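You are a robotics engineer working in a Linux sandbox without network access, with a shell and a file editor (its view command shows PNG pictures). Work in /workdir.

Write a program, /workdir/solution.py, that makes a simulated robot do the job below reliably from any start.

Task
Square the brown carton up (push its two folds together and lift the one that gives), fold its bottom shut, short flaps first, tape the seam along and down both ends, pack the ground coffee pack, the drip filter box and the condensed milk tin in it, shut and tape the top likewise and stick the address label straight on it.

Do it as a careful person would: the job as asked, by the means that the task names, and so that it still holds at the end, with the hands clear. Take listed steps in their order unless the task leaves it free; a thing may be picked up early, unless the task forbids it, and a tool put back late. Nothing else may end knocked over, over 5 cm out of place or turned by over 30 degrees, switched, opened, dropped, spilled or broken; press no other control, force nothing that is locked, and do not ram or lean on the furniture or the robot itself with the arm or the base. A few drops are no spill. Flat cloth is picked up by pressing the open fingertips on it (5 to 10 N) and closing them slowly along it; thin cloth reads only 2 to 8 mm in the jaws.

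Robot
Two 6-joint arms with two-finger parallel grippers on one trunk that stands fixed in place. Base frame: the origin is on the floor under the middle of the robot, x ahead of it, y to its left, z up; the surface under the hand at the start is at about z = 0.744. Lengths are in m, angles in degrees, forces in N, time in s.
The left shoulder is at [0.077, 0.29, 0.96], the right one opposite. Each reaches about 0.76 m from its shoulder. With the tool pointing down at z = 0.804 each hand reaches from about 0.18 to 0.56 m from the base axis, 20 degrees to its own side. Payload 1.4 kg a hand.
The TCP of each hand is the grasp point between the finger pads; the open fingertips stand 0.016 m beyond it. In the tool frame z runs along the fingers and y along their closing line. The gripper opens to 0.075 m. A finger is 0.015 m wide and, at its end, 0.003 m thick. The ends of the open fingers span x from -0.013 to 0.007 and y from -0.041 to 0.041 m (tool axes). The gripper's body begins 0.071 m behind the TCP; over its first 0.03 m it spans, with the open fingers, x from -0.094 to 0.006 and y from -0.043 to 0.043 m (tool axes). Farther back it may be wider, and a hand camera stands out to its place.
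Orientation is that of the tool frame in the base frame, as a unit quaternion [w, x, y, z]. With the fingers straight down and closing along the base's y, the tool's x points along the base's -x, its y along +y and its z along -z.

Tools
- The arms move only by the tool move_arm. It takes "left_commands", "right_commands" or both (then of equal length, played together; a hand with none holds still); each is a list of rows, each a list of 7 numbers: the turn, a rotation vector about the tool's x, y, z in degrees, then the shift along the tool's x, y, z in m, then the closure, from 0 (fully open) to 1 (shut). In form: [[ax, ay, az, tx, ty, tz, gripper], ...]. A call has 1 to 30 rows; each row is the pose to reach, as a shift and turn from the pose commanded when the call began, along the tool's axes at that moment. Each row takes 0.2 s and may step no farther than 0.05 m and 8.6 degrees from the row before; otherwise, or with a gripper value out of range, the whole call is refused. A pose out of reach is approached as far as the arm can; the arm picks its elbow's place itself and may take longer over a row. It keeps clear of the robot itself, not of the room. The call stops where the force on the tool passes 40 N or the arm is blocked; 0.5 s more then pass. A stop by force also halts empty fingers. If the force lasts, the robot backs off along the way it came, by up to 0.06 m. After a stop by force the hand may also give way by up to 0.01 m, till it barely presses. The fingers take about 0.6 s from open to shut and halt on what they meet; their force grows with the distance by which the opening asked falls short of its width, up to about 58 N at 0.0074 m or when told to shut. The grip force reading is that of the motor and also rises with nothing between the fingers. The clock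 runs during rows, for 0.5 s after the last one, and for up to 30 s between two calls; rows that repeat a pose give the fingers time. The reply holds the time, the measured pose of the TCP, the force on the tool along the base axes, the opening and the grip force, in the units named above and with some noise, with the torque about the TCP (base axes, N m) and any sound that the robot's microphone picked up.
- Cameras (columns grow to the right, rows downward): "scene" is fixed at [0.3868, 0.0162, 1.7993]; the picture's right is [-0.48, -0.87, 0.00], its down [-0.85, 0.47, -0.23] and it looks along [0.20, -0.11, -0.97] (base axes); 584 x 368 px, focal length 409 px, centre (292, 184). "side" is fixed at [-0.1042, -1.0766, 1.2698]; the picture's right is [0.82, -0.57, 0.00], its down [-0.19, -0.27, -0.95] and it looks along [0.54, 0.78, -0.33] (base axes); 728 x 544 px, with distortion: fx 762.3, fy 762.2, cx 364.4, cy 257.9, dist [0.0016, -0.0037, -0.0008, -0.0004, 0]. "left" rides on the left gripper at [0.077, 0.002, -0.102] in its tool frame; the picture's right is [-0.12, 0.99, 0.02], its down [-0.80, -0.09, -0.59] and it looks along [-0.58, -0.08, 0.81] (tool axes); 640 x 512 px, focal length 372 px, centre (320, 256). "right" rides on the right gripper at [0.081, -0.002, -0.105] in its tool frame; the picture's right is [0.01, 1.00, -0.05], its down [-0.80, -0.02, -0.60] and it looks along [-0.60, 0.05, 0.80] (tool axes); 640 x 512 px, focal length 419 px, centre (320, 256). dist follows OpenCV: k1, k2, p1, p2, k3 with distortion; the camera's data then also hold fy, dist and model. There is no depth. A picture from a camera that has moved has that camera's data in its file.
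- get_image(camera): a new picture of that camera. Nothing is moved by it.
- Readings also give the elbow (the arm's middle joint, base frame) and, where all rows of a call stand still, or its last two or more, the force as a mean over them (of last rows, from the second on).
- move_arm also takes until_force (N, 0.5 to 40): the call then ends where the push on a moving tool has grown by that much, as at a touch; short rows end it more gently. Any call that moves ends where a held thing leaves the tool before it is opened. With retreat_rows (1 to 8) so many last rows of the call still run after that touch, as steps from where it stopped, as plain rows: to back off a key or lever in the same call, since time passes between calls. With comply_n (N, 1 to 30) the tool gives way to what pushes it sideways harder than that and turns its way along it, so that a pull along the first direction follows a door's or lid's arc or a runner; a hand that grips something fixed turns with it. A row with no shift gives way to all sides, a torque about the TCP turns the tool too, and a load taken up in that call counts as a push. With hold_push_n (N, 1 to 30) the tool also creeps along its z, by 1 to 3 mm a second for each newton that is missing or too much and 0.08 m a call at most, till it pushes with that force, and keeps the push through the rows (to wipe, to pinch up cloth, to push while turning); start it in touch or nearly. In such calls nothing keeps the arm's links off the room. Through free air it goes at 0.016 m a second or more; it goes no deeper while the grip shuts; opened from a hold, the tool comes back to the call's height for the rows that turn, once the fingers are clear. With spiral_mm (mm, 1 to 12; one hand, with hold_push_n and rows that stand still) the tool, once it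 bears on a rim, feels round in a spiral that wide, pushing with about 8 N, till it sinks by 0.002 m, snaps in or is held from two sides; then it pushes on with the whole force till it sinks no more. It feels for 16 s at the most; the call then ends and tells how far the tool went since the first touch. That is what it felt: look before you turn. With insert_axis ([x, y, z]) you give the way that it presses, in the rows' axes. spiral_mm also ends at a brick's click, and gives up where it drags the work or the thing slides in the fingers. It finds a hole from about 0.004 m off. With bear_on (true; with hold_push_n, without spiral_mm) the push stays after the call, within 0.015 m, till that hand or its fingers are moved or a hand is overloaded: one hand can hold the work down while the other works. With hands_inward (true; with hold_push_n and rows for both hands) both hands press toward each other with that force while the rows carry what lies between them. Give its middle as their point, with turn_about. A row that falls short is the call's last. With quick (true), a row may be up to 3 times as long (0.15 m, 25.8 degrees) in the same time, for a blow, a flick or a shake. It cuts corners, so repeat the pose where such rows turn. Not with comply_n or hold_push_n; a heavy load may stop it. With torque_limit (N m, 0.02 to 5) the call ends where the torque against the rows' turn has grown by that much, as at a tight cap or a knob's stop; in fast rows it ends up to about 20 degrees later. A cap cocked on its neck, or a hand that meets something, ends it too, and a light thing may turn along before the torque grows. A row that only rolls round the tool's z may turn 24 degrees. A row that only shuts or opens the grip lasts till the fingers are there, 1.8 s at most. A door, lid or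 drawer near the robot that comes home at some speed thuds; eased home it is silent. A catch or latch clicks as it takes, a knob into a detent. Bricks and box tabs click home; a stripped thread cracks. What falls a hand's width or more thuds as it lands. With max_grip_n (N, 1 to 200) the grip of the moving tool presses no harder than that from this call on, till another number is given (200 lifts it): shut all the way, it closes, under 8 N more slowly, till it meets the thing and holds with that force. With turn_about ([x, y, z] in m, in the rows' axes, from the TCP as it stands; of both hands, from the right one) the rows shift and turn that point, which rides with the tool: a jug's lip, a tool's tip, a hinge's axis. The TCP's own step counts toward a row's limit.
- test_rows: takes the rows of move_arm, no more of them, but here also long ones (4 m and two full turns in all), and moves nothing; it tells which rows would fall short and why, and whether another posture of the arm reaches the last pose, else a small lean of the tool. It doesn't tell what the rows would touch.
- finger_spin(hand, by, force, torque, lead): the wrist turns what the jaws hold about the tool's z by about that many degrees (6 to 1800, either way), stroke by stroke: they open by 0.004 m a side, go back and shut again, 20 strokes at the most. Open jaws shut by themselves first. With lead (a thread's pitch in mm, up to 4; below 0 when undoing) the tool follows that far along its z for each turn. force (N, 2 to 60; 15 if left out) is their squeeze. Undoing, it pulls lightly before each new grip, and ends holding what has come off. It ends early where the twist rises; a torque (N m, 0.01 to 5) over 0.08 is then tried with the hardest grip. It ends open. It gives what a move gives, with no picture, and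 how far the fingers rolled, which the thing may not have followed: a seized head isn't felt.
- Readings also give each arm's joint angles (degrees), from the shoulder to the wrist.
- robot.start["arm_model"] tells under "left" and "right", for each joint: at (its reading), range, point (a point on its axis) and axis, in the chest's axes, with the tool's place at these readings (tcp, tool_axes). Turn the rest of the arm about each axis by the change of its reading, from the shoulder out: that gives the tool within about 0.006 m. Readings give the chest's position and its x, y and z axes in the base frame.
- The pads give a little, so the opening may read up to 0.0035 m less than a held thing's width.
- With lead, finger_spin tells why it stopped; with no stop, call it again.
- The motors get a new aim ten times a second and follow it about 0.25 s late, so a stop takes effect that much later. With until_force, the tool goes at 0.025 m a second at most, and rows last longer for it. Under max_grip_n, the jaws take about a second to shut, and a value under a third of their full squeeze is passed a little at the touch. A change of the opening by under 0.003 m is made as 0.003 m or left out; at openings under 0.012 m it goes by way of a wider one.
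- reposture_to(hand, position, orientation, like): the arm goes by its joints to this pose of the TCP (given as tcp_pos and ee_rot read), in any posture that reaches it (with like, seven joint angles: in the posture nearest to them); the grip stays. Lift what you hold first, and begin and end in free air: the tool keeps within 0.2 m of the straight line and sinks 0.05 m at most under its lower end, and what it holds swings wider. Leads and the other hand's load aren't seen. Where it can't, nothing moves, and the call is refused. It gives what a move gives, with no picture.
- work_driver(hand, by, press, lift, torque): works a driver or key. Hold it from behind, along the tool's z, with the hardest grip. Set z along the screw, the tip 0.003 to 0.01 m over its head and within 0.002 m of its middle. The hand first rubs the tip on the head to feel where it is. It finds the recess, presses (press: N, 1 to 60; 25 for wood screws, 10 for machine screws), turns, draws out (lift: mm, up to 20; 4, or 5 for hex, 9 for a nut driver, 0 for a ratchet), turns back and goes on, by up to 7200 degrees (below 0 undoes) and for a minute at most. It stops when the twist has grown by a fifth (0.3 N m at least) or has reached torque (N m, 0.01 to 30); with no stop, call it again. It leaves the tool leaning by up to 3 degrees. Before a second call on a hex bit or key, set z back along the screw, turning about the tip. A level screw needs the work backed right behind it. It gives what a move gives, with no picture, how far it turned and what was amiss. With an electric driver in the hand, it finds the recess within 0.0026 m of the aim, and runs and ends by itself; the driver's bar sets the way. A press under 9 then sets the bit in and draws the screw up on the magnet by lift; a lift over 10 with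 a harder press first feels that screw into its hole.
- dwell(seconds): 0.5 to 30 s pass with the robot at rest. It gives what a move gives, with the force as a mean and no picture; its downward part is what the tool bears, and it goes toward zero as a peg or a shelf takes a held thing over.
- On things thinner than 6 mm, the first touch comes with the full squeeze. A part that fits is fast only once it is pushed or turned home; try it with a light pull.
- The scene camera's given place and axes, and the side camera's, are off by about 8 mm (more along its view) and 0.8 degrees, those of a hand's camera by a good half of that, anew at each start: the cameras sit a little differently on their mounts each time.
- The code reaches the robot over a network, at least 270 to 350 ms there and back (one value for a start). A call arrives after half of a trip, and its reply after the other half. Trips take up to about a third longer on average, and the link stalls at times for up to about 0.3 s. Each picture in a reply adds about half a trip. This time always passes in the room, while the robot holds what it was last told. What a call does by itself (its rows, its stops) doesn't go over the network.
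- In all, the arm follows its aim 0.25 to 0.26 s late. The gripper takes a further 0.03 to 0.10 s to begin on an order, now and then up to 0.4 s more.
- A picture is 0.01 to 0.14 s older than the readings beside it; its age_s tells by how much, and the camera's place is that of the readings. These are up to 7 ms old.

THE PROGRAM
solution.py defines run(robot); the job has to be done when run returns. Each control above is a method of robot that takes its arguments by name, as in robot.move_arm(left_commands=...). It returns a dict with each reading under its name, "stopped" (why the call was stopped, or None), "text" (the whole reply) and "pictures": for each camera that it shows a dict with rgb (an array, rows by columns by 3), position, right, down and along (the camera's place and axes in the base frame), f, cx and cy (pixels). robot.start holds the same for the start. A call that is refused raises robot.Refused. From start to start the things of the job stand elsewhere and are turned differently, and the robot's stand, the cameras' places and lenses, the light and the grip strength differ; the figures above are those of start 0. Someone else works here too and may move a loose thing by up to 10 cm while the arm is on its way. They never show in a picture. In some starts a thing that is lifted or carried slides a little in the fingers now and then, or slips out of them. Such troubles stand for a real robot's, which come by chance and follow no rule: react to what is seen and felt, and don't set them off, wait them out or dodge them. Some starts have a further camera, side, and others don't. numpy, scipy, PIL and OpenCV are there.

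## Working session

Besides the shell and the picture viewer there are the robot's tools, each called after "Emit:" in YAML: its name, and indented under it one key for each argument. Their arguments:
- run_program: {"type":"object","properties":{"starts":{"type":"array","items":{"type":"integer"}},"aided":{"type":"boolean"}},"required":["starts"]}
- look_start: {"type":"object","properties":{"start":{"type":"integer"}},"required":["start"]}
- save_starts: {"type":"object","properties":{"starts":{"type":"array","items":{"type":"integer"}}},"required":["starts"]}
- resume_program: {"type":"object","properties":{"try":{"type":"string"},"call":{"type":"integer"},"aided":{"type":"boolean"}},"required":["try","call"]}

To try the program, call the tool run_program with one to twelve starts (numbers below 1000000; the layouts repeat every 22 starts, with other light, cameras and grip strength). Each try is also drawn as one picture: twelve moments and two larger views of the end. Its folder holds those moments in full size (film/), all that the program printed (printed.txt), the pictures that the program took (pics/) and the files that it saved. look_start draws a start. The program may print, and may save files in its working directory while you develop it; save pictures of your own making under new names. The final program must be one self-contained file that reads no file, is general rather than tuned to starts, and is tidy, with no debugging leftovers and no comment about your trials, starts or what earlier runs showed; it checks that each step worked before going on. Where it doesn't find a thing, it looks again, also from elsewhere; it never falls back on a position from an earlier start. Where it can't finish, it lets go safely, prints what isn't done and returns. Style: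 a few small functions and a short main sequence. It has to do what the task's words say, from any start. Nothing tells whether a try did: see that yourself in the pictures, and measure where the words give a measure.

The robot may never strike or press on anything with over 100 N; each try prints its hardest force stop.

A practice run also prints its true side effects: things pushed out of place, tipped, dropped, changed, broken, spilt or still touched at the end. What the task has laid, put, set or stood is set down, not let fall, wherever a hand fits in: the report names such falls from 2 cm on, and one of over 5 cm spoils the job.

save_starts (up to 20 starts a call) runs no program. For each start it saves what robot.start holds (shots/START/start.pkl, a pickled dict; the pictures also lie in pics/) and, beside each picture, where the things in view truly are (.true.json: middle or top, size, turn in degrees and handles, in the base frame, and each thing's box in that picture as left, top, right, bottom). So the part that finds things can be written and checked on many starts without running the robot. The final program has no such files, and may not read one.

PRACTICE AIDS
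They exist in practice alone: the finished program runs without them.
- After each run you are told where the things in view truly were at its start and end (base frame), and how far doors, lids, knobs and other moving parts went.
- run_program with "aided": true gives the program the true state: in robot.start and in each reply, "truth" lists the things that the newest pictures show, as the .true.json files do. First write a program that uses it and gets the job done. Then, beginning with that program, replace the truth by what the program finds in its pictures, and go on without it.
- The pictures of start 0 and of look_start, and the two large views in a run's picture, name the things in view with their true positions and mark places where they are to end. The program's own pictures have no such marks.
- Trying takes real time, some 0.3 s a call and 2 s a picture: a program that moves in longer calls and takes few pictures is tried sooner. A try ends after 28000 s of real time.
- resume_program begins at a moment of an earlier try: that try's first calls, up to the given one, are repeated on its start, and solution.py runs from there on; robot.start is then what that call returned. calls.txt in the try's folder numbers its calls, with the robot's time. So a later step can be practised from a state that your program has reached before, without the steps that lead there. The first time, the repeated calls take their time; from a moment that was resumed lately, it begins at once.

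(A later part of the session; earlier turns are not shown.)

```bash
cd /workdir && cat dev/lg.sh dev/dry2.py dev/s13.py; ls runs/087_start167 | head -30; ls runs/087_start167/film
```

```text
#!/bin/bash
# lg.sh run [from-pattern] [n]: compact log
cd /workdir; awk -v p="${2:-.}" '$0~p{f=1} f' $(ls -d runs/$1 runs/$1* 2>/dev/null | head -1)/log.txt | grep -v ' repos ' | grep -vE '^#[0-9]+ (l [12][0-9][0-9],[0-9]+,1[01][0-9][0-9] [^|]*\| )?r [12][0-9][0-9],-[0-9]+,1[01][0-9][0-9] [^ ]* [^ ]* g=75$' | sed 's/heard: //; s/; the comm.*//' | cut -c1-${W:-170} | head -${3:-90}
"""whole job on an ideal robot and world; prints the worst margins by step"""
from p2 import *
import sol; from exp import balls,gapb
REC=[]
def fmove(ways,speed=.18,spin=36,**o):
    import traceback
    fn=[f for f in traceback.extract_stack() if f.filename.endswith('sol.py') and f.name not in('go','fly','settle','lift','jaws')][-1]
    for row in plan_rows(ways,.18,36):
        for a in ways:
            a.aim,a.grip=row[a]; a.wanted=np.clip(a.solve(a.aim),JOINT_LOW,JOINT_HIGH); a.reading=a.command=a.chain(a.wanted)[0]; a.gap=.003 if fn.name=='pinch' else .055
        REC.append((f'{fn.name}:{fn.lineno}',{x:x.aim for x in a.pair},list(ways)))
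    return 'rip'
sol.move=fmove; sol.expect_unmoved=lambda *a:None; sol.span=lambda c:.355; sol.is_taped_=sol.is_taped
class FP:
    pose=Pose(); hidden=0; shades=np.zeros((2,2,3)); cover=lambda *a:0
    def sample(s,im,P): return np.array([0,1,1,0.])[:,None]+0*P[...,0]
sol.Cell.look=lambda *a:FP()
sol.holds_shut=lambda c:True; sol.sight_roller=lambda c,h:c.right.go(rolling(c,h,END,TOP,0,15,off=.035)) or h
W={}
sol.match=lambda pics,shape,g,*a:(g[0][0],(0.,),W.get("q",1)); sol.Cell.doubt=lambda *a:None
def fcarton(c,shape,*g,least=0):
    c.survey(c.carton.p)
    if W.pop('no',0): return False
    if g: c.carton=g[0]
    k=shape()[0][1]; c.things['carton']=Thing(c.carton@Pose((k.min(0)+k.max(0))/2),np.ptp(k,axis=0)); return True
sol.find_carton=fcarton
def fturn(c,d,*g): fcarton(c,carton_shape(d),*g); return round(np.degrees(np.arccos(c.carton.R[2,2].clip(-1,1))))
sol.locate_turned=fturn
def seen(c,k,f): c.survey(c.things[k].pose.p); return f(c.things[k])
sol.find_goods=lambda c,n:seen(c,n,lambda t:t); sol.find_gun=lambda c:seen(c,'gun',lambda t:t.pose@GUN.pose.inverse()); sol.find_label=lambda c:seen(c,'feeder',lambda t:t.pose@FEEDER.pose.inverse())
f=lambda p:I([*p.p[:2]*1000,heading(p.R[:,0])])
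def wrapf(name,after):
    o=getattr(sol,name)
    def g(*a): r=o(*a); after(r,*a); return r
    g.__name__=name; setattr(sol,name,g)
OUT=[]
def a1(r,c,st): c.things['gun']=GUN.at(c.stations[st])
wrapf('bring_gun',a1)
def a2(r,c,n,w): W['shift']=r; OUT.append(n[:4]+(':NONE' if not r[0] else ':'+r[0].side[0]+f(r[2])))
wrapf('plan_shift',a2)
def a3(r,c,n,w):
    if r: c.things[n].pose=W['shift'][2]
wrapf('shift_goods',a3)
def a4(r,c,g): c.carton=g
wrapf('drag_flat',a4)
wrapf('plan_squaring',lambda r,c:OUT.append(f'flat {f(r[0])} m{r[1]:.2f}'))
wrapf('plan_gun_rest',lambda r,*a:OUT.append(f'rest {f(GUN.at(r[0]).pose)} m{r[1]:.2f}'))
wrapf('slide',lambda r,c,g,y,*a:y or OUT.append('slide '+f(g)))
sol.NOTE=lambda k,*a:OUT.append(f'{k} {a[-1]:.2f}') if k in('raising','label grip') and a[-1]<.3 else k=='STOPPED' and OUT.append(f'STOP {a}')
def worst(c):
    w={}
    def up(k,v,lim,at):
        if v<lim: w[k]=min(w.get(k,(9e9,)),(round(v),at))
    for at,poses,moving in REC:
        B={a:balls(a,a.chain(np.clip(a.joints(p),JOINT_LOW,JOINT_HIGH))[0]) for a,p in poses.items()}
        up('arms',gapb(*B.values())*1000,-8,at)
        for a in moving:
            q=a.joints(poses[a]); m=np.minimum(q-JOINT_LOW,JOINT_HIGH-q); up(f'{a.side[0]}q{m.argmin()}',m.min(),-1,at)
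            for k,t,lim in [('trunk',TRUNK,-14)]+[('wall' if t.half[0]>.5 else 'leaf',t,-8) for t in c.fixtures[1:]]+[('feed',c.things['feeder'],-12)]: up(a.side[0]+k,(t.distances(B[a][8:-2,:3])-B[a][8:-2,3]).min()*1000,lim,at)
    REC.clear(); return ' '.join(f'{k}{v}@{at}' for k,(v,at) in w.items())
def go(s):
    c,T,pic=pickle.load(open('/workdir/dev/lay.pkl','rb'))[s]; OUT.clear(); t=time.time()
    c.fixtures.append(WALL.at(c.edge@Pose([.61,.65,.64,.67,.65,.65,.58,.72,.7,.68,.54,.63,.55,.63,.68,.62,.65,.59,.65,.59,.65,.61][s%22]*Y-.01*Y)))
    for n,(_,step,*args) in list(zip(NAMES,sol.job()))[1:]:
      try:
        if n=='tube': W['no']=1; step(c,*args); c.carton=c.carton@Pose(-.04*X)@LYING
        elif n in('inverted','upright'): step(c,*args); c.carton=c.stations[args[0]]+args[1]*Z
        elif n=='lying': step(c); c.carton=c.stations['tip']@Pose(.024*Y)@LYING
        elif n=='label': W['q']=0; step(c); W['q']=1
        else: insist(step,c,*args)
      except Failed as e: OUT.append(f'FAILED {e}')
      w=worst(c)
      if w: OUT.append(f'[{n}: {w}]')
    return f'{s} ({time.time()-t:.0f}s) '+'; '.join(OUT)
if __name__=='__main__':
    from multiprocessing import Pool
    for r in Pool(2).map(go,[int(x) for x in sys.argv[1:]] or list(pickle.load(open('/workdir/dev/lay.pkl','rb')))): print(r)
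from p2 import *
import glob,sys,sol
def spy(cands,*merits):
    best,h=sol_best(cands,*merits)
    if len(merits)==5: 
        print('  best',I(best.p*1000),round(heading(best.R[:,0])),np.round([m(best) for m in merits],2))
        if ALL:
          for x,y,yaw in ALL:
            f=level(x,y,best.p[2],yaw); print('      ',x,y,yaw,np.round([m(f) for m in merits],2))
    return best,h
sol_best=sol.best_of; sol.best_of=spy
ALL=[(.45,-.02,-120),(.43,-.06,-112),(.43,-.04,-112),(.43,-.02,-120),(.41,-.1,-104),(.41,-.08,-104),(.42,-.07,-108),(.43,-.06,-104)]
for r in sys.argv[1:]:
    run='/workdir/runs/'+r
    import re
    L=open(run+'/log.txt').read(); n=int(re.findall(r'#(\d+).*\n  SEEN red ta',L[:L.index('MARK cleared')])[-1])
    f=[f for k in range(n+4,n+9) for f in glob.glob(f'{run}/st/state_{k}.pkl')][0]
    cell=pickle.loads(pickle.load(open(f,'rb'))['cell']); print(r, 'feeder',I(cell.things['feeder'].pose.p*1000),'edge',I(cell.edge.p*1000),round(heading(cell.edge.R[:,0])))
    sol.plan_squaring(cell); ALL=None
002_p_scene.pkl
002_p_scene.png
004_p_left.pkl
004_p_left.png
006_p_left.pkl
006_p_left.png
008_p_left.pkl
008_p_left.png
010_p_left.pkl
010_p_left.png
012_p_left.pkl
012_p_left.png
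014_p_left.pkl
014_p_left.png
016_p_left.pkl
016_p_left.png
018_p_left.pkl
018_p_left.png
020_p_left.pkl
020_p_left.png
022_p_left.pkl
022_p_left.png
024_p_left.pkl
024_p_left.png
027_p_right.pkl
027_p_right.png
029_p_right.pkl
029_p_right.png
031_p_right.pkl
031_p_right.png
00_0s.png
01_95s.png
02_154s.png
03_295s.png
04_402s.png
05_525s.png
06_649s.png
07_725s.png
08_764s.png
09_827s.png
10_886s.png
11_945s.png
```

```bash
cd /workdir && cat dev/harness.py | head -170; cat dev/stub.py | head -80
```

```text
"""dev only: logging proxy, checkpoints"""
import pickle,glob,os,sys,time,numpy as np,cv2
np.set_printoptions(precision=3,suppress=True,linewidth=200)
def I(v): return ','.join(str(int(round(x))) for x in v)
LOG=[None]
def log(*a):
    with open('log.txt','a') as f: print(*a,file=f)
class Proxy:
    def __init__(s,robot):
        s.r=robot; s.start=robot.start; s.Refused=robot.Refused; s.n=0; s.T={}; s.cell=None; s.tag='p'; s.gauge=None; s.seen={}
        s.upd(robot.start); s.cams=['side']
    def upd(s,r):
        for t in r.get('truth',[]): s.T[t['name']]=t; s.seen[t['name']]=s.n
    def __getattr__(s,name):
        if name.startswith('__') or name=='dry': raise AttributeError(name)
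        def f(**kw):
            s.save(s.n); s.n+=1; r=getattr(s.r,name)(**kw); s.upd(r)
            if name=='get_image':
                c=kw['camera']; p=r['pictures'][c]; fn=f'{s.n:03d}_{s.tag}_{c}'
                cv2.imwrite(fn+'.png',p['rgb'][...,::-1])
                pickle.dump(dict({k:v for k,v in p.items() if k!='rgb'},T=dict(s.T),cell=s.dump()),open(fn+'.pkl','wb'))
            else:
                L=[]
                for a in (s.cell.arms if s.cell else []):
                    h=a.side
                    if h+'_tcp_pos' in r:
                        a.note(r); e=''
                        if h+'_commands' in kw:
                            row=kw[h+'_commands'][-1]; from sol import turn,turn_of
                            w=a.chain(a.wanted)[0]; e=f"d={I((a.reading.p-w.p)*1000)}/{w.distance(a.reading)[1]:.0f}"
                            if not r['stopped']:
                                with open('stiff.txt','a') as fh: print(a.sign,*a.joints(a.command@type(a.command)(row[3:6],turn(row[:3]))),*a.joints(a.reading),*a.force,*r.get(h+'_torque',[0,0,0]),file=fh)
                        if e or kw.get('hand')==h: L.append(f"{h[0]} {I(a.pose.p*1000)} {e} F={I(a.force)} g={a.gap*1000:.0f}")
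                extra=[l for l in r['text'].split('\n') if l and not l.startswith(('time_s','left_','right_','chest','left joints allow','right joints allow','stops so far'))]
                log(f"#{s.n}"+('' if name=='move_arm' else ' '+name[:5]),' | '.join(L),*[x.replace(' hand out of reach, approached as far as the arm can',' OOR')[:130] for x in extra])
            return r
        return f
    def dump(s):
        c=s.cell
        if c is None: return None
        for o in (c,*c.arms): o.robot=None
        pics=getattr(c,"pictures",[]); c.pictures=[]; b=pickle.dumps(c); c.pictures=pics
        for o in (c,*c.arms): o.robot=s
        return b
    def save(s,name):
        os.makedirs('st',exist_ok=True); pickle.dump(dict(cell=s.dump(),n=s.n,T=s.T,gauge=s.gauge),open(f'st/state_{name}.pkl','wb'))
    def mark(s,name): s.save(name); s.save(s.n); log('MARK',name,s.n)
    def snap(s,tag,*cams):
        s.tag=tag
        for c in cams or ('side' if 'side' in s.cams else 'scene',):
            try: s.get_image(camera=c)
            except s.Refused:
                if not cams and not hasattr(s,'dry') and c=='side': s.cams=[]; s.get_image(camera='scene')
        s.tag='p'; log('  ',tag,s.carton())
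    def carton(s):
        T=s.T; c=T.get('brown carton')
        if c is None: return ''
        return f"[{I(np.array(c['centre'])*1000)} yaw {c['yaw']:.0f} tilt {c['tilt']}{'' if s.seen['brown carton']==s.n else ' old'}] "+' '.join(''.join(w[0] for w in k.split()[2:])+f"={t['now']:.0f}" for k,t in sorted(T.items()) if 'now' in t and abs(t['now'])>1 and not(abs(t['now']-90)<.6 and ('bottom' in k or 'wall' in k)) and s.seen.get(k)==s.n and 'back wall' not in k and not('right wall' in k and s.seen.get('brown carton left wall')==s.n))
def begin(robot,state=None):
    import sol
    p=Proxy(robot)
    if state:
        run,name=state
        if '_' not in run: run+='_'+os.getcwd().split('_')[-1]
        d=pickle.load(open(sorted(glob.glob(f'/workdir/runs/{run}*/**/state_{name}.pkl',recursive=True))[-1],'rb'))
        p.cell=pickle.loads(d['cell']); p.n=d['n']; p.T={**d['T'],**p.T}; p.gauge=d['gauge']; p.seen={k:0 for k in p.T}
        for o in (p.cell,*p.cell.arms): o.robot=p
        for a in p.cell.arms: a.pair=p.cell.arms
    else: p.cell=sol.Cell(p)
    return p,p.cell
def loadpic(f):
    import sol
    d=pickle.load(open(f,'rb')); d['rgb']=cv2.imread(f[:-4]+'.png')[...,::-1]; cell=pickle.loads(d['cell']); cam=f[:-4].split('_')[-1]
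    class R:
        def get_image(s,camera): return {'pictures':{camera:d}}
    for o in (cell,*cell.arms): o.robot=R()
    return (sol.Picture(d) if cam=='side' else cell.look({'left':cell.left,'right':cell.right}.get(cam))),cell,d['T']
def flat_pose(p,c):
    import sol; from util import flat_truth
    t=p.T['brown carton']; return sol.level(*t['centre'][:2],c.table,t['yaw'])
def hold(p,arm,pose,force=(0,0,0),n=1):
    pass
def rest_of(fn,after,**v):
    import inspect,textwrap,sol
    src=inspect.getsource(fn); head=src[src.index('\n')+1:]; i=head.index(after); i=head.index('\n',i)+1
    import re
    defs=''.join(re.findall(r'    def .*\n(?:(?:        .*)?\n)+',head[:i]))
    exec('def _f():\n'+defs+head[i:]+'\n_f()',dict(vars(sol),**v))

def hooks(p,c):
    import sol
    def seen(name,pose,form,q):
        t=p.T.get(name); e='?'
        if t and 'carton' not in name: e=I((pose.p-t['centre']-p.gauge)[:2]*1000)+'/'+I([sol.wrap(sol.heading(pose.R[:,0])-t['yaw'],90)])+('' if p.n-p.seen[name]<3 else ' old')+(' true '+I(np.array(t['size'])*1000) if len(form) else '')
        if 'carton' in name and 'brown carton back wall' in p.T:
            m=(np.array(p.T['brown carton']['centre'])+p.T['brown carton back wall']['centre'])/2+p.gauge
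            e=I((pose([.075*np.sin(np.radians(90-p.T.get('brown carton left wall',{'now':88})['now'])),0,-.0505])-m)@pose.R*1000)+'/'+I([sol.wrap(sol.heading(pose.R[:,0])-p.T['brown carton']['yaw'],180)])+' '+p.carton()
        log('  SEEN',name[:6],I(pose.p[:2]*1000),I([sol.heading(pose.R[:,0])]),I(np.array(form)*(1 if 'carton' in name else 1000)),f'q={q:.2f} err',e)
    sol.CLOSE=lambda a,b,q:log('  CLOSE',I((b.p-a.p)[:2]*1000),I([a.distance(b)[1]]),f'q={q:.2f}')
    sol.SEEN=seen; sol.SNAP=p.snap; sol.MARK=p.mark
def gauge(p,c):
    t=p.T.get('brown carton')
    p.gauge=c.carton.p-[*t['centre'][:2],t['foot_top_z'][0]] if t else np.zeros(3); log('gauge',I(p.gauge*1000))

def guarded(p,f):
    import sol,traceback
    try: f()
    except sol.Failed as e: log('FAILED',e); print('FAILED',e)
    except Exception: log('FAILED',traceback.format_exc()[-900:]); print('CRASH')
    p.mark('end')

NAMES='seen room tube inverted bottom lying upright coffee drip tin top label way home'.split()
def drive(robot,state=None,first='seen',last='home',snaps=True,pre=None,tries=7):
    """runs the job's steps first..last (named by the mark that follows them)"""
    import sol
    p,c=begin(robot,state); hooks(p,c)
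    def mark(n):
        if n=='cal': gauge(p,c)
        p.mark(n)
    sol.MARK=mark; sol.NOTE=lambda *a:log('  NOTE',*[round(x,3) if isinstance(x,float) else x for x in a])
    def snap(t):
        if not snaps or (snaps is not True and t not in snaps): return
        p.snap(t)
        if t in 'ijklno' and 'red tape gun' in p.T:
            from exp import rep; log('     ',rep(p,c))
    sol.SNAP=snap
    def job():
        if pre: pre(p,c)
        for n,(_,step,*args) in list(zip(NAMES,sol.job()))[NAMES.index(first):NAMES.index(last)+1]:
            sol.insist(step,c,*args,tries=tries if n in ('bottom','top') else 7); p.mark(n)
    guarded(p,job)
"""dev only: perception from truth"""
import sol; from sol import *; from exp import true_box; from harness import log,I
def install(p,c):
    def tt(n): t=p.T[n]; return Thing(level(*t['centre'][:2],c.table+t['size'][2]/2,t['yaw']),t['size'],'tin' in n)
    def find_thing(cell,name):
        p.snap('f','scene','side'); cell.carton=true_box(p,c,0.105); log(name,p.T[name]['centre'],p.T[name]['yaw']); return tt(name)
    def obstacles(s,name):
        t=p.T['address label']
        return [tt(n) for n in PACKING if n!=name]+[TRUNK,Thing(level(*t['centre'][:2],c.table+.04,t['yaw']),(.13,.16,.08)),Thing(c.carton,(.224,.154,.152)),Thing(Pose((0,0,c.table-1.012)),(9,9,2))]
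    sol.find_thing=find_thing; sol.Cell.obstacles=obstacles; sol.Cell.inside=lambda s,P:P[:,0].min()-0.28
```

```bash
cd /workdir && cat dev/mont.py; for s in 167 101 123 57 13; do echo == $s; grep -E "MARK|STOPPED|FAILED|SEEN (ground|drip|conden)" runs/087_start$s/log.txt | cut -c1-130 | awk '!seen[$0]++' | head -42; done
```

```text
import sys,glob,cv2,numpy as np,os
# usage: mont.py run cols width patterns...
run=sorted(glob.glob(f'/workdir/runs/{sys.argv[1]}*'))[0]; cols=int(sys.argv[2]); W=int(sys.argv[3])
fs=[f for pat in sys.argv[4:] for f in sorted(glob.glob(f'{run}/{pat}.png'))]
ims=[]
cv2.imwrite('/workdir/pics/m.png',np.zeros((8,8,3),np.uint8))
for f in fs:
    im=cv2.imread(f); c=os.environ.get('CROP')
    if c and 'side' in f: x0,y0,x1,y1=map(int,c.split(',')); im=im[y0:y1,x0:x1]
    k=W/im.shape[1]; im=cv2.resize(im,(W,int(im.shape[0]*k)),interpolation=cv2.INTER_AREA if k<1 else cv2.INTER_CUBIC)
    cv2.putText(im,os.path.basename(f)[:-4],(3,14),0,0.5,(0,255,255),1); ims.append(im)
rows=[]
for i in range(0,len(ims),cols):
    r=ims[i:i+cols]; H=max(x.shape[0] for x in r)
    r=[np.pad(x,((0,H-x.shape[0]),(0,0),(0,0))) for x in r]+[np.zeros((H,W,3),np.uint8)]*(cols-len(r))
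    rows.append(np.hstack(r))
cv2.imwrite('/workdir/pics/m.png',np.vstack(rows)); print(run,len(fs))
== 167
MARK cal 49
  SEEN ground 360,-35 115 107,50,38 q=0.85 err 1,-1/0 true 108,52,39
  SEEN drip f 631,53 21 54,56,66 q=0.89 err -3,-1/1 true 57,57,66
  SEEN conden 454,60 0 55,57,57 q=0.57 err 0,0/29 true 57,57,58
MARK seen 81
  SEEN ground 361,-34 115 106,49,39 q=0.85 err 2,1/0 true 108,52,39
  SEEN ground 527,204 140 106,49,39 q=0.86 err -3,-2/0 true 108,52,39
  SEEN drip f 631,51 21 56,56,63 q=0.88 err -2,-3/1 true 57,57,66
  SEEN drip f 636,137 43 56,56,62 q=0.88 err -2,-2/3 true 57,57,66
  SEEN conden 455,61 -1 55,57,56 q=0.59 err 1,0/28 true 57,57,58
MARK cleared 151
MARK room 175
MARK tube 202
MARK inverted 220
MARK shut_bottom 273
MARK bottom 327
MARK lying 342
MARK upright 360
  SEEN ground 529,205 139 106,48,39 q=0.63 err -1,-2/0 true 108,52,39
  NOTE STOPPED pack stopped in row 5 (left hand): the force on the tool passed its limit at 46 N (the readings are from after the 
  SEEN ground 530,207 139 107,48,38 q=0.63 err 1,-1/0 true 108,52,39
  NOTE STOPPED pack stopped in row 6 (left hand): the force on the tool passed its limit at 52 N (the readings are from after the 
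  SEEN ground 529,206 138 107,47,39 q=0.63 err -2,-2/-1 true 108,52,39
  NOTE STOPPED pack stopped in row 6 (left hand): the force on the tool passed its limit at 50 N (the readings are from after the 
  SEEN ground 530,207 137 107,47,38 q=0.62 err -1,-1/-2 true 108,52,39
  NOTE STOPPED pack stopped in row 6 (left hand): the force on the tool passed its limit at 48 N (the readings are from after the 
  SEEN ground 531,206 138 107,48,38 q=0.62 err 0,-2/-1 true 108,52,39
  NOTE STOPPED pack stopped in row 6 (left hand): the force on the tool passed its limit at 51 N (the readings are from after the 
  SEEN ground 530,207 138 107,47,39 q=0.62 err 0,-1/-1 true 108,52,39
  SEEN ground 530,207 138 107,47,39 q=0.63 err -1,-1/-1 true 108,52,39
FAILED stopped in row 6 (left hand): the force on the tool passed its limit at 52 N (the readings are from after the stop); the co
MARK end 497
== 101
  NOTE STOPPED look_around the hand camera did not make out its fingertips
MARK cal 145
  SEEN ground 351,-30 115 106,51,37 q=0.78 err -1,-1/0 true 108,52,39
  SEEN drip f 622,57 22 56,56,64 q=0.88 err -4,-2/2 true 57,57,66
  SEEN conden 444,64 -1 55,57,56 q=0.55 err -3,-2/28 true 57,57,58
MARK seen 177
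  SEEN ground 352,-29 115 106,51,37 q=0.78 err 0,0/0 true 108,52,39
  SEEN ground 558,213 163 105,51,39 q=0.84 err -5,-3/1 true 108,52,39
  SEEN drip f 621,56 21 56,55,65 q=0.87 err -6,-2/1 true 57,57,66
  SEEN conden 444,65 0 55,57,56 q=0.56 err -3,-1/29 true 57,57,58
  SEEN conden 682,-277 2 56,57,54 q=0.55 err -4,1/34 true 57,57,58
MARK cleared 249
MARK room 271
MARK tube 297
MARK inverted 315
MARK shut_bottom 370
MARK bottom 419
MARK lying 434
MARK upright 453
  SEEN ground 559,213 164 105,52,37 q=0.85 err -5,-3/2 true 108,52,39
  SEEN ground 364,-32 60 105,49,40 q=0.77 err 1,-1/0 true 108,52,39
MARK coffee 499
  SEEN drip f 641,68 2 56,55,65 q=0.85 err -8,-2/0 true 57,57,66
  NOTE STOPPED pack stopped in row 5 (left hand): the held thing left the tool; the commanded pose is now the measured one
  SEEN drip f 640,55 21 56,56,63 q=0.89 err -6,0/2 true 57,57,66
  NOTE STOPPED pack stopped in row 4 (left hand): the held thing left the tool; the commanded pose is now the measured one
  SEEN drip f 641,50 19 55,56,63 q=0.89 err -6,0/2 true 57,57,66
  SEEN drip f 367,-18 41 57,57,65 q=0.87 err 1,0/-1 true 57,57,66
MARK drip 581
  SEEN conden 683,-277 4 55,57,55 q=0.14 err -3,1/36 true 57,57,58
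  SEEN conden 684,-275 -2 55,57,54 q=0.15 err -2,3/30 true 57,57,58
  SEEN conden 682,-278 6 56,57,56 q=0.11 err -4,1/38 true 57,57,58
  SEEN conden 684,-275 -4 54,57,54 q=0.14 err -1,4/28 true 57,57,58
  SEEN conden 682,-280 6 57,57,52 q=0.12 err -3,-2/38 true 57,57,58
FAILED the condensed milk tin was not found
MARK end 605
== 123
  NOTE STOPPED look_around the hand camera did not make out its fingertips
MARK cal 77
  SEEN ground 353,-38 115 105,50,38 q=0.76 err 2,-2/0 true 108,52,39
  SEEN drip f 623,50 21 56,56,66 q=0.91 err -3,-2/1 true 57,57,66
  SEEN conden 447,58 -4 55,57,57 q=0.55 err 1,-2/25 true 57,57,58
MARK seen 109
  SEEN ground 353,-36 115 105,50,39 q=0.74 err 2,0/0 true 108,52,39
  SEEN ground 528,216 160 106,50,38 q=0.76 err -2,-3/0 true 108,52,39
  SEEN drip f 623,48 20 57,55,65 q=0.90 err -3,-4/0 true 57,57,66
  SEEN conden 445,58 -4 54,57,58 q=0.54 err -1,-2/25 true 57,57,58
  SEEN conden 632,133 7 57,57,57 q=0.58 err -3,-3/-37 true 57,57,58
MARK cleared 182
MARK room 195
MARK tube 223
MARK inverted 242
MARK shut_bottom 297
MARK bottom 346
MARK lying 361
MARK upright 379
  SEEN ground 528,215 160 105,50,38 q=0.77 err -2,-3/0 true 108,52,39
  SEEN ground 340,-57 60 105,48,40 q=0.79 err 3,-1/1 true 108,52,39
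MARK coffee 429
  SEEN drip f 638,58 2 56,56,65 q=0.87 err -4,-2/-2 true 57,57,66
FAILED the drip filter box cannot be brought within reach
MARK end 437
== 57
MARK cal 48
  SEEN ground 358,-39 114 106,51,39 q=0.82 err 2,-4/-1 true 108,52,39
  SEEN drip f 632,46 111 55,57,65 q=0.87 err 2,-8/1 true 57,57,66
  SEEN conden 454,56 -2 56,57,57 q=0.64 err 3,-4/27 true 57,57,58
MARK seen 80
  SEEN ground 359,-36 114 106,49,40 q=0.85 err 3,-2/-1 true 108,52,39
  SEEN ground 552,185 161 106,52,44 q=0.80 err 2,-7/-1 true 108,52,39
  SEEN drip f 632,45 19 57,54,64 q=0.85 err 1,-9/-1 true 57,57,66
  SEEN conden 453,57 -5 56,57,57 q=0.65 err 2,-4/24 true 57,57,58
  SEEN conden 644,-52 11 58,57,53 q=0.66 err 1,-10/-27 true 57,57,58
MARK cleared 156
MARK room 178
MARK tube 204
MARK inverted 222
  NOTE STOPPED shut_and_tape stopped in row 10 (left hand): the held thing left the tool; the commanded pose is now the measured o
MARK shut_bottom 307
MARK bottom 356
MARK lying 371
MARK upright 389
  SEEN ground 552,185 162 106,52,43 q=0.81 err 3,-7/0 true 108,52,39
  SEEN ground 386,-32 60 106,48,43 q=0.86 err 2,-2/0 true 108,52,39
MARK coffee 435
  SEEN drip f 632,47 15 57,54,64 q=0.83 err -1,-8/0 true 57,57,66
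  SEEN drip f 365,-16 40 56,56,66 q=0.84 err 5,-2/-2 true 57,57,66
MARK drip 482
  SEEN conden 645,-51 11 58,57,54 q=0.57 err 1,-8/-27 true 57,57,58
FAILED the condensed milk tin cannot be brought within reach
MARK end 490
== 13
MARK cal 50
  SEEN ground 375,-21 115 105,48,40 q=0.89 err -3,0/0 true 108,52,39
  SEEN drip f 649,71 22 57,54,63 q=0.85 err -4,4/2 true 57,57,66
  SEEN conden 468,75 -1 54,57,59 q=0.57 err -5,1/28 true 57,57,58
MARK seen 82
  SEEN ground 375,-20 115 105,48,41 q=0.88 err -3,2/0 true 108,52,39
  SEEN ground 533,181 162 105,51,38 q=0.83 err -7,3/2 true 108,52,39
  SEEN conden 469,75 0 55,57,58 q=0.56 err -4,1/29 true 57,57,58
  SEEN conden 631,186 -9 59,57,62 q=0.45 err -7,7/42 true 57,57,58
MARK cleared 149
MARK room 173
MARK tube 200
MARK inverted 218
MARK shut_bottom 274
MARK bottom 329
MARK lying 344
MARK upright 373
  SEEN ground 533,181 162 104,51,37 q=0.82 err -6,3/2 true 108,52,39
  SEEN ground 328,-46 39 105,48,41 q=0.87 err -3,1/0 true 108,52,39
MARK coffee 418
  SEEN drip f 653,74 19 57,55,63 q=0.85 err -4,4/2 true 57,57,66
  NOTE STOPPED pack stopped in row 4 (left hand): the held thing left the tool; the commanded pose is now the measured one
  SEEN drip f 654,67 18 57,54,63 q=0.88 err -4,6/2 true 57,57,66
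  SEEN drip f 367,-17 42 55,56,66 q=0.84 err -2,0/0 true 57,57,66
MARK drip 485
  SEEN conden 632,186 -10 58,57,63 q=0.47 err -6,7/41 true 57,57,58
  SEEN conden 337,-44 2 54,57,61 q=0.48 err -1,1/-24 true 57,57,58
MARK tin 534
MARK shut_top 589
MARK top 642
MARK label 681
MARK way 685
MARK home 705
MARK end 705
```

```bash
cd /workdir && python3 - <<'E'
import cv2,glob,numpy as np
ims=[]
for s in (167,123,57,101):
    fs=sorted(glob.glob(f'runs/087_start{s}/*_p_scene.png'))
    ims.append(cv2.imread(fs[-1]))
ims[0:0]=[cv2.imread(sorted(glob.glob('runs/087_start167/*_p_scene.png'))[0]),cv2.imread(sorted(glob.glob('runs/087_start100/*_p_scene.png'))[0])]
cv2.imwrite('pics/m.png',np.vstack([np.hstack(ims[i:i+2]) for i in (0,2,4)]))
E
```

```text
(no output)
```

View /workdir/pics/m.png

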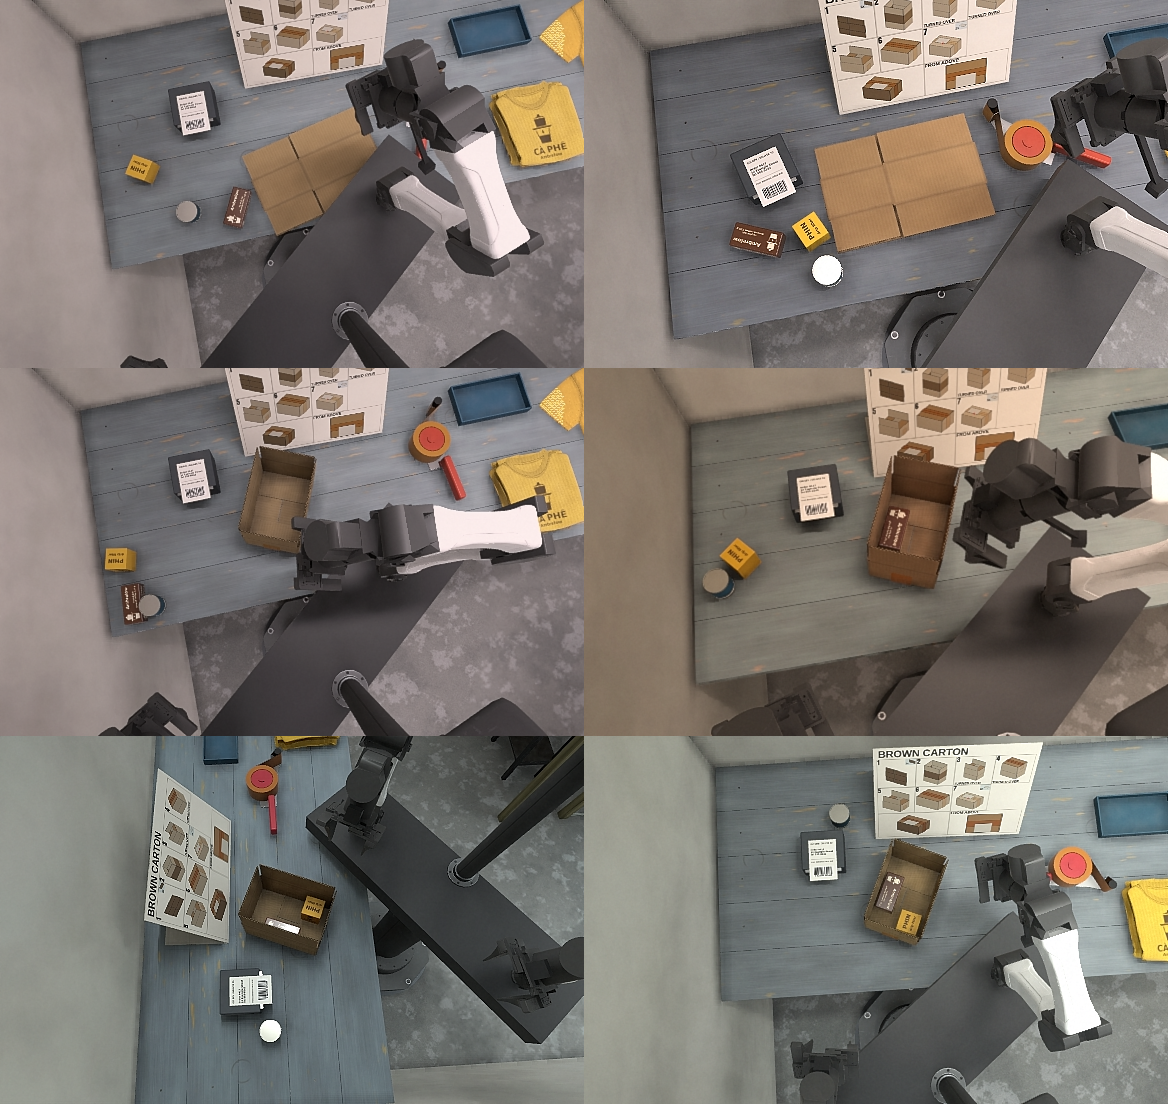

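```bash
cd /workdir && W=140 dev/lg.sh 087_start167 "MARK seen" 75
```

```text
MARK seen 81
  NOTE tip [400.  10.] -88 0.305
  SEEN red ta 137,-575 -58  q=0.83 err 1,1/0
#86 r 87,-523,870 d=0,5,1/2 F=0,0,1 g=75
#88 r 87,-527,808 d=1,1,0/1 F=0,1,2 g=75
  CLOSE -3,3 0 q=0.87
#90 r 84,-522,764 d=0,3,1/1 F=0,0,3 g=75
#91 r 84,-524,763 d=0,1,-1/1 F=1,-4,1 g=22
#92 r 84,-524,763 d=0,1,-1/1 F=0,-4,0 g=22
#93 r 85,-528,824 d=2,-4,1/1 F=0,0,-7 g=22
#94 r 84,-659,826 d=2,-3,4/2 F=0,4,-4 g=22
#95 r 82,-657,792 d=-1,0,4/0 F=1,0,-2 g=22
#96 r 83,-660,765 d=0,-3,3/1 F=0,0,-2 g=22
#97 r 81,-657,762 d=-2,0,0/1 F=1,1,1 g=75
#98 r 79,-660,927 d=-3,-4,-1/1 F=0,-2,-2 g=75
  SEEN red ta 155,-680 -26  q=0.80 err 2,2/2
  SEEN ground 361,-34 115 106,49,39 q=0.85 err 2,1/0 true 108,52,39
#108 l 355,-36,874 d=0,0,-1/1 F=-1,2,0 g=75
#109 l 354,-37,813 d=-1,-1,-2/1 F=-1,0,1 g=75
#110 l 356,-37,814 d=1,-2,-3/1 F=1,0,-1 g=75
  CLOSE 3,-4 0 q=0.72
#112 l 362,-37,772 d=-2,0,0/0 F=-1,0,2 g=75
#113 l 363,-38,770 d=-1,-1,-1/1 F=2,-1,5 g=49
#114 l 363,-38,770 d=-1,-1,-1/1 F=-3,5,3 g=48
#115 l 363,-37,867 d=-1,1,-3/1 F=0,-1,-3 g=45
#116 l 535,198,870 d=-1,-2,0/1 F=-9,2,-2 g=45
#117 l 534,200,797 d=-1,0,1/1 F=0,0,1 g=45
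#118 l 533,201,773 d=-2,1,3/1 F=-1,-1,7 g=45
#119 l 534,201,774 d=-1,1,4/0 F=-1,0,0 g=75
#120 l 532,196,935 d=1,1,0/1 F=6,-1,1 g=75
  SEEN ground 527,204 140 106,49,39 q=0.86 err -3,-2/0 true 108,52,39
  SEEN drip f 631,51 21 56,56,63 q=0.88 err -2,-3/1 true 57,57,66
#130 l 607,48,895 d=2,2,4/1 F=-8,5,-2 g=75
#131 l 603,48,833 d=-2,2,2/0 F=0,0,2 g=75
#132 l 607,44,833 d=1,0,3/1 F=-7,5,0 g=75
#133 l 604,47,827 d=-1,1,-1/1 F=6,-3,-1 g=75
  CLOSE 0,-7 1 q=0.82
#135 l 632,42,796 d=0,0,2/0 F=-8,4,0 g=75
#136 l 631,43,794 d=-1,0,0/1 F=5,-4,4 g=58
#137 l 631,42,794 d=-1,0,0/1 F=6,-4,4 g=58
#138 l 631,40,890 d=-1,-3,-5/1 F=3,0,-3 g=58
#139 l 635,125,891 d=0,0,-3/0 F=-2,1,-3 g=58
#140 l 634,128,820 d=-1,3,0/1 F=-3,2,1 g=58
#141 l 635,126,795 d=0,1,1/1 F=1,0,0 g=58
#142 l 636,126,794 d=1,1,0/1 F=3,-1,2 g=75
#143 l 616,111,952 d=4,-1,2/1 F=1,0,-2 g=75
  SEEN drip f 636,137 43 56,56,62 q=0.88 err -2,-2/3 true 57,57,66
  SEEN conden 455,61 -1 55,57,56 q=0.59 err 1,0/28 true 57,57,58
MARK cleared 151
  SEEN carton 290,-197 -115 0 q=0.95 err 2,2,-56/1 [291,-195,737 yaw -116 tilt 0] lw=2
#156 l 342,-123,792 d=-3,2,0/1 F=1,0,2 g=0 | r 234,-355,798 d=-4,3,1/2 F=0,-2,1 g=0
  CLOSE 0,3 1 q=0.95
#159 l 343,-124,758 d=2,-11,10/3 F=-2,3,12 g=0 | r 236,-357,768 d=-2,3,3/1 F=1,0,23 g=0
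#160 l 484,29,754 d=2,-5,6/2 F=-5,-1,9 g=0 | r 390,-222,765 d=-11,-3,3/3 F=-4,-2,7 g=0
#161 l 484,8,915 d=5,-6,3/2 F=1,-1,-2 g=0 | r 391,-222,917 d=4,-1,-1/1 F=1,-1,-1 g=0
  SEEN carton 388,-72 -103 0 q=0.95 err 0,2,-56/0 [389,-71,737 yaw -103 tilt 0] lw=2
#166 l 423,12,794 d=-3,2,1/1 F=0,0,1 g=1 | r 345,-254,798 d=-4,-1,0/1 F=0,0,1 g=0
  CLOSE -2,1 0 q=0.96
#169 l 423,14,758 d=3,-6,7/2 F=2,0,14 g=0 | r 349,-255,765 d=-3,3,4/2 F=5,1,13 g=0
#170 l 488,20,758 d=0,-5,5/2 F=-6,2,6 g=0 | r 363,-228,766 d=-10,1,4/3 F=-3,-3,6 g=0
#171 l 481,10,911 d=3,-3,-1/1 F=0,0,-1 g=1 | r 367,-229,915 d=5,3,-3/1 F=0,0,-1 g=0
  SEEN carton 435,-59 -114 0 q=0.95 err 0,0,-56/1 [437,-58,737 yaw -115 tilt 0] rw=2
MARK room 175
  SEEN carton 373,-87 -159 0 q=0.41 err 89,71,-3/-44 [437,-58,737 yaw -115 tilt 0] rw=2
  SEEN carton 435,-59 -114 0 q=0.95 err 1,1,-56/1 [437,-58,737 yaw -115 tilt 0] rw=2
#184 l 487,61,790 d=1,0,5/1 F=-4,1,2 g=0 | r 309,-314,786 d=-6,3,2/2 F=0,0,1 g=0
  CLOSE -2,1 0 q=0.94
#187 l 486,63,747 d=-4,-7,12/3 F=5,0,15 g=0 | r 314,-317,754 d=0,5,3/2 F=2,0,8 g=0
#188 r 328,-287,764 d=-1,0,-1/0 F=-3,-2,2 g=0
#189 r 328,-286,762 d=-2,-3,-2/1 F=-1,-4,1 g=0
#190 l 483,58,747 d=12,22,7/5 F=5,16,19 g=0 | r 332,-282,766 d=-16,-35,-21/13 F=-11,-21,1 g=0
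#191 l 485,63,746 d=1,2,14/1 F=5,5,20 g=0 | r 345,-255,853 d=-5,-10,-5/4 F=-1,-3,-2 g=0
  NOTE span 0.35
#192 l 486,64,746 d=-4,-7,16/4 F=4,1,17 g=0 | r 382,-164,905 d=-3,-2,-1/1 F=-4,-3,0 g=0
#193 r 385,-158,903 d=1,4,5/1 F=-2,-2,10 g=0
```

```bash
cd /workdir && sed -n 95,247p src/g_seeing.py
```

```text
    def tin(length, _, height):
        lid = RING * length / 2 + height * Z
        return [("tin", np.r_[lid, lid * [1, 1, 0]], 1), (colour, np.r_[lid, lid * [1, 1, 0.25]], 0.5), (colour, lid, -0.5)]

    return tin if colour == "blue" else box


def gun_shape():
    """The tape gun's frame lies in its roller: x from the handle to the nose, y to the side of the roll."""
    return [("red", RING * 0.036 + HUB, 1),
            ("red", box_corners((-0.294, -0.175), (0.021, 0.043), (-0.015, 0.015)), 1)]


def label_shape():
    """The white label on its dark feeder."""
    return [("white", LABEL, 1), ("dark", LABEL, -0.4),
            ("dark", np.r_[LABEL, box_corners((-0.052, 0.052), (-0.03, 0.08), (-0.07, -0.005))], 0.4)]


def leaflet_shape():
    """The leaning sheet, and the bare table before it."""
    return [("paper", np.array([(x, y, z) for x, z in ((0, 0), end) for y in (-0.21, 0.21)]), weight)
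            for end, weight in (((0.134, 0.265), 1), ((-0.06, 0), -1))]


def flat_shape(_=0.0):
    return [("card", box_corners((-0.109, 0.26), (-0.125, 0.125), (0.003, 0.011)), 1)]


def carton_shape(depth, front=0, back=0):
    """Shape, by its skew, of the carton that reaches `depth` under its opening and whose long flaps lean in."""
    rims = [(side * (0.077 - FLAP * np.sin(np.radians(angle))), FLAP * np.cos(np.radians(angle)))
            for side, angle in ((-1, front), (1, back))]
    corners = np.r_[box_corners((-0.112, 0.112), (-0.077, 0.077), (-depth, 0.002)), [(x, *rim) for x in (-0.11, 0.11) for rim in rims]]
    play = 4 if depth == LONG and not back else 1.2
    return lambda skew=0.0: [("card", (corners + 0.075 * Y) @ [X, turn(-play * (1.5 + skew) * Z) @ Y, Z] - 0.075 * Y, 1)]


def on_table(cell, points):
    """Whether points lie over the table, and neither at nor behind the leaflet."""
    before = points[..., None, :] - np.arange(0, 0.3, 0.05)[:, None] * cell.edge.R[:, 0]
    return (cell.inboard(points) > 0) & (clearance(before, cell.fixtures, each=True).min(-1) > 0.03)


def seek(cell, name, place, finder):
    """Surveys a place, and then from other postures, till the finder makes the thing out."""
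    for shift in ((0, 0, 0), (0.1, 0.15, 0), (-0.1, -0.15, 0), (0, 0.3, 0), (0, -0.3, 0)):
        found = finder(cell.survey(np.add(place, shift)))
        if found:
            return found
    raise Failed(f"the {name} was not found")


def find_goods(cell, name):
    """Finds one of the goods on the table and notes it down."""
    colour, size = GOODS[name].colour, GOODS[name].size
    others = cell.obstacles(*GOODS)

    def allowed(grid):
        return ((np.hypot(grid[..., 0] - 0.42, grid[..., 1]) < 0.5) & (cell.room(grid) > 0.02) & on_table(cell, grid)
                & (clearance(grid - 0.025 * Z, others, each=True) > 0.012))

    def finder(pictures):
        if colour == "blue":
            pictures = without(pictures, cell.things["feeder"].corners())
        guesses = spots(pictures, colour, cell.table, 0.03 * Z, allowed, range(0, 180, 20))
        pose, form, quality = match(pictures, goods_shape(colour), guesses, size, 0.008)
        SEEN(name, pose, form, quality)
        return quality > 0.17 and Thing(pose + form[2] / 2 * Z, form[[0, 0, 2]] if colour == "blue" else form, colour == "blue")

    place = cell.things[name].pose.p if name in cell.things else (0.45, 0.13, cell.table)
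    cell.things[name] = seek(cell, name, place, finder)
    return cell.things[name]


def find_gun(cell):
    def finder(pictures):
        guesses = spots(pictures, "red", cell.table + 0.029, HUB, lambda grid: grid[..., 1] < 0.1, range(0, 360, 10))
        pose, _, quality = match(pictures, gun_shape, guesses)
        SEEN("red tape gun", pose @ Pose((-0.141, 0.05, 0)), (), quality)
        return quality > 0.45 and pose

    gun = seek(cell, "tape gun", cell.things["gun"].pose.p if "gun" in cell.things else (0.42, -0.48, cell.table), finder)
    cell.things["gun"] = GUN.at(gun)
    return gun


def find_label(cell):
    """The label on its feeder; its y axis points away from the free end."""
    def finder(pictures):
        guesses = spots(pictures, "white", cell.table + 0.075, 0 * Z,
                        lambda grid: on_table(cell, grid) & (grid[..., 1] < 0.4), range(-170, 0, 20))
        pose, _, quality = match(pictures, label_shape, guesses)
        SEEN("address label", pose, (), quality)
        return quality > 0.45 and pose

    label = seek(cell, "label", cell.things["feeder"].pose.p if "feeder" in cell.things else (0.6, 0.1, cell.table), finder)
    cell.things["feeder"] = FEEDER.at(label)
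    return label


def label_near(pictures, place, metres):
    """The label's pose, if the pictures show it that near to a place."""
    seen, (rise,), quality = match(pictures, lambda rise: [("white", LABEL + rise * Z, 1)], [[place]], (0.0,), 0.008)
    CLOSE(place, seen, quality)
    return quality > 0.3 and seen.distance(place)[0] < metres and seen + rise * Z


def without_gun(cell, pictures):
    """The pictures with the gun's tape, which looks like card, masked."""
    gun = cell.things["gun"].pose @ GUN.pose.inverse()
    roll = (RING[:, None] * 0.058 + [HUB, HUB * [1, 1, -1]]).reshape(-1, 3)
    return without(pictures, gun(roll), gun(box_corners((-0.06, 0.02), (-0.015, 0.05), (-0.025, 0.025))))


def find_carton(cell, shape, *guesses, least=0.68):
    """Looks for the carton in one shape, where it was or else near the guesses; notes its pose if it is there."""
    guesses = [[Pose(guess.p + shift, turn(yaw * Z) @ guess.R) for yaw in (-20, 0, 20)
                for shift in box_corners((-0.07, 0, 0.07), (-0.07, 0, 0.07), (0,))] for guess in guesses or [cell.carton]]
    pose, skew, quality = match(without_gun(cell, cell.survey(cell.carton.p)), shape, guesses, (0.0,), 1.0)
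    SEEN("carton", pose, skew, quality)
    if quality > least:
        corners = shape()[0][1]
        cell.carton, cell.things["carton"] = pose, Thing(pose @ Pose((corners.min(0) + corners.max(0)) / 2), np.ptp(corners, axis=0))
    return quality > least


def locate_carton(cell, shape, *guesses):
    expect(find_carton(cell, shape, *guesses, least=0.45), "the carton does not look as it should")


def locate_turned(cell, depth, *guesses):
    """Finds the carton and returns the tilt of its mouth: its top is dark at 0 degrees, plain at 90 and taped at 180."""
    locate_carton(cell, carton_shape(depth), *guesses)
    box = cell.things["carton"]
    foot = level(*box.pose.p[:2], cell.table, heading(cell.carton.R[:, 0]))
    top = foot(np.mgrid[-0.08:0.09:0.02, -0.04:0.05:0.01, 0:1].T[0] + np.ptp(box.corners()[:, 2]) * Z)
    stripes = np.array([picture.sample(picture.shades, top).mean(1) for picture in cell.pictures])
    tilt = 0 if np.nanmean(stripes[..., 2]) < -0.27 else 180 if np.nanmax(np.ptp(stripes[..., 0], axis=1)) > 0.25 else 90
    if abs(cell.carton.R[2, 2] - turn(tilt * X)[2, 2]) > 0.5:
        height = 0.077 if tilt == 90 else (FLAP + depth) / 2
        locate_carton(cell, carton_shape(depth), foot @ placing((FLAP - depth) / 2 * Z, height * Z, turn(tilt * X)))
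    return tilt


def expect_unmoved(cell, shape):
    """Checks that the scene camera still shows the carton where it was found."""
    pose, _, quality = match(without_gun(cell, [cell.look()]), shape, [[cell.carton]])
    CLOSE(cell.carton, pose, quality)
    if pose.distance(cell.carton)[0] > 0.022:
        cell.doubt("carton", cell.carton)
```

```bash
cd /workdir && grep -n "def arm_beads" -B22 -A12 src/c_pictures.py; cat dev/p2.py dev/ed.py; for s in 145 167 101 123 13 35 57; do echo == $s; awk '/MARK seen/{f=1} f' runs/086_start$s/log.txt | grep -E "MARK (room|tube|coffee|drip|tin)|FAILED|SEEN (ground|drip|conden)" | cut -c1-32 | tr '\n' ' '; echo; done
```

```text
73-    return found, (at + normal * offset[:, None])[found], normal[found]
74-
75-
76-def hand_solids(pose, gap):
77-    """The fingers, body and camera of a hand as convex solids."""
78-    half = gap / 2
79-    finger = np.r_[box_corners((-0.013, 0.007), (half, half + 0.004), (TIP,)),
80-                   box_corners((-0.075, 0.007), (half, half + 0.034), (-0.071,))]
81-    return [pose(part) for part in (finger, finger * [1, -1, 1],
82-                                    box_corners((-0.094, 0.007), (-0.05, 0.05), (-0.071, -0.1)),
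83-                                    box_corners((-0.08, -0.008), (-0.036, 0.036), (-0.1, -0.2)),
84-                                    box_corners((-0.02, 0.08), (-0.009, 0.009), (-0.11, -0.132)),
85-                                    box_corners((0.07, 0.105), (-0.016, 0.016), (-0.098, -0.135)))]
86-
87-
88-def arm_solids(arm):
89-    _, places, directions = arm.chain(arm.joints(arm.pose))
90-    places[5] -= 0.075 * arm.sign * directions[4]  # the wrist's motor stands out
91-    cube = box_corners(*[(-0.04, 0.04)] * 3)
92-    return hand_solids(arm.pose, arm.gap) + [np.r_[a + cube, b + cube] for a, b in zip(places[1:], places[2:])]
93-
94-
95:def arm_beads(arm, pose):
96-    """Points along the middle of the forearm, the wrist and the hand's body."""
97-    _, places, directions = arm.chain(arm.joints(pose))
98-    return np.r_[np.linspace(places[2], places[3], 5), [places[4], places[4] - 0.075 * arm.sign * directions[4]],
99-                 pose(np.r_[box_corners((-0.078, -0.03), (-0.035, 0.035), (-0.085,)), [(0.09, 0, -0.117)]])]
100-
101-
102-def ground_grid(z, step=0.003):
103-    """Points of the level plane at height z over the whole workplace."""
104-    x, y = np.meshgrid(np.arange(0.0, 0.95, step), np.arange(-0.9, 0.55, step), indexing="ij")
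105-    return np.stack([x, y, np.full_like(x, z)], -1)
106-
107-
from p1 import *
import warnings; warnings.simplefilter('ignore')
def layout(s):
    d,T=load(s)
    class R:
        start=d
        def get_image(s,camera): return {'pictures':{camera:d['pictures'][camera]}}
    c=Cell(R()); o,yaw=flat_truth(T); c.carton=level(*o,yaw); c.table=o[2]
    c.tones[None]=tone_of([c.look()],c.carton); pic=c.look(); c.survey=lambda p:[pic]*3
    c.things['carton']=FLAT.at(c.carton); map_table(c); c.survey=lambda p:[pic]
    return c,T,pic
def top(c,pic,things=(),cols=None):
    g=ground_grid(c.table,.004); im=np.uint8(np.nan_to_num(pic.sample(pic.rgb,g)).clip(0,255))[...,::-1].copy()
    im[c.room(g)<.003,2]=255; im[c.room(g)<.003,1]//=2; im[np.abs(c.inboard(g))<.003]=(0,255,255)
    for i,t in enumerate(things): cv2.polylines(im,[cv2.convexHull(np.int32((t.foot()-g[0,0])[:,1::-1]/.004))],True,cols[i] if cols else (0,255,0),1)
    return im[::-1,::-1][25:215,15:340].copy()
def sheet(ims,n=6):
    ims=ims+[0*ims[0]]*(-len(ims)%n); cv2.imwrite('/workdir/pics/m.png',np.vstack([np.hstack(ims[i:i+n]) for i in range(0,len(ims),n)]))
if __name__=='__main__':
  ims=[]
  for s in list(range(22))+[25,27]:
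    c,T,pic=layout(s)
    for f in (find_gun,find_label):
        try: f(c)
        except Failed as e: print(s,e)
    ims.append(top(c,pic,c.things.values())); cv2.putText(ims[-1],str(s),(3,185),0,0.7,(0,255,0),2)
  sheet(ims)
import glob
def _f(f): return glob.glob('/workdir/src/'+f[0]+'_*.py')[0]
def sub(f,a,b,n=1):
    f=_f(f); s=open(f).read(); assert a in s,(f,a); open(f,'w').write(s.replace(a,b) if n==0 else s.replace(a,b,n))
def cut(f,a,b,new):
    f=_f(f); s=open(f).read(); i=s.index(a); j=s.index(b,i) if b else len(s); open(f,'w').write(s[:i]+new+s[j:])
== 145
  SEEN ground 361,-38 115 105,50   SEEN ground 525,179 120 105,48   SEEN conden 456,56 -2 55,57,56   SEEN conden 651,125 -12 57,57, MARK room 160 FAILED a pose was out of reach 
== 167
  SEEN ground 364,-37 115 106,49   SEEN ground 527,157 160 105,51   SEEN conden 460,56 11 55,57,56   SEEN conden 635,131 -5 55,57,5 MARK room 161 FAILED a pose was out of reach 
== 101
FAILED stopped in row 2 (right h 
== 123
  SEEN ground 353,-36 115 105,50   SEEN ground 496,182 0 105,51,3   SEEN conden 447,58 -4 55,57,56   SEEN conden 599,158 -6 55,57,5 MARK room 183 FAILED a pose was out of reach 
== 13
  SEEN ground 375,-21 115 104,48   SEEN ground 532,154 162 104,51   SEEN conden 469,75 8 55,57,59    SEEN conden 559,234 -5 58,57,6 MARK room 154 FAILED a pose was out of reach 
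== 35
  SEEN ground 365,-37 114 107,47   SEEN ground 526,154 120 104,53   SEEN conden 456,59 -7 53,57,62   SEEN conden 598,187 -7 55,57,6 MARK room 168 MARK tube 197   SEEN ground 525,154 120 104,53   SEEN ground 295,-83 40 103,49, MARK coffee 400   SEEN drip f 638,51 20 56,56,66   SEEN drip f 622,21 16 55,56,66   SEEN drip f 357,-15 36 56,55,6 MARK drip 468   SEEN conden 600,187 -10 53,57,   SEEN conden 297,-76 5 52,57,59 MARK tin 515 FAILED it did not work 
== 57
  SEEN ground 359,-36 114 106,49   SEEN ground 519,159 162 107,52   SEEN conden 454,56 -10 57,57,5   SEEN conden 625,134 -14 62,57, MARK room 157 FAILED a pose was out of reach 
```

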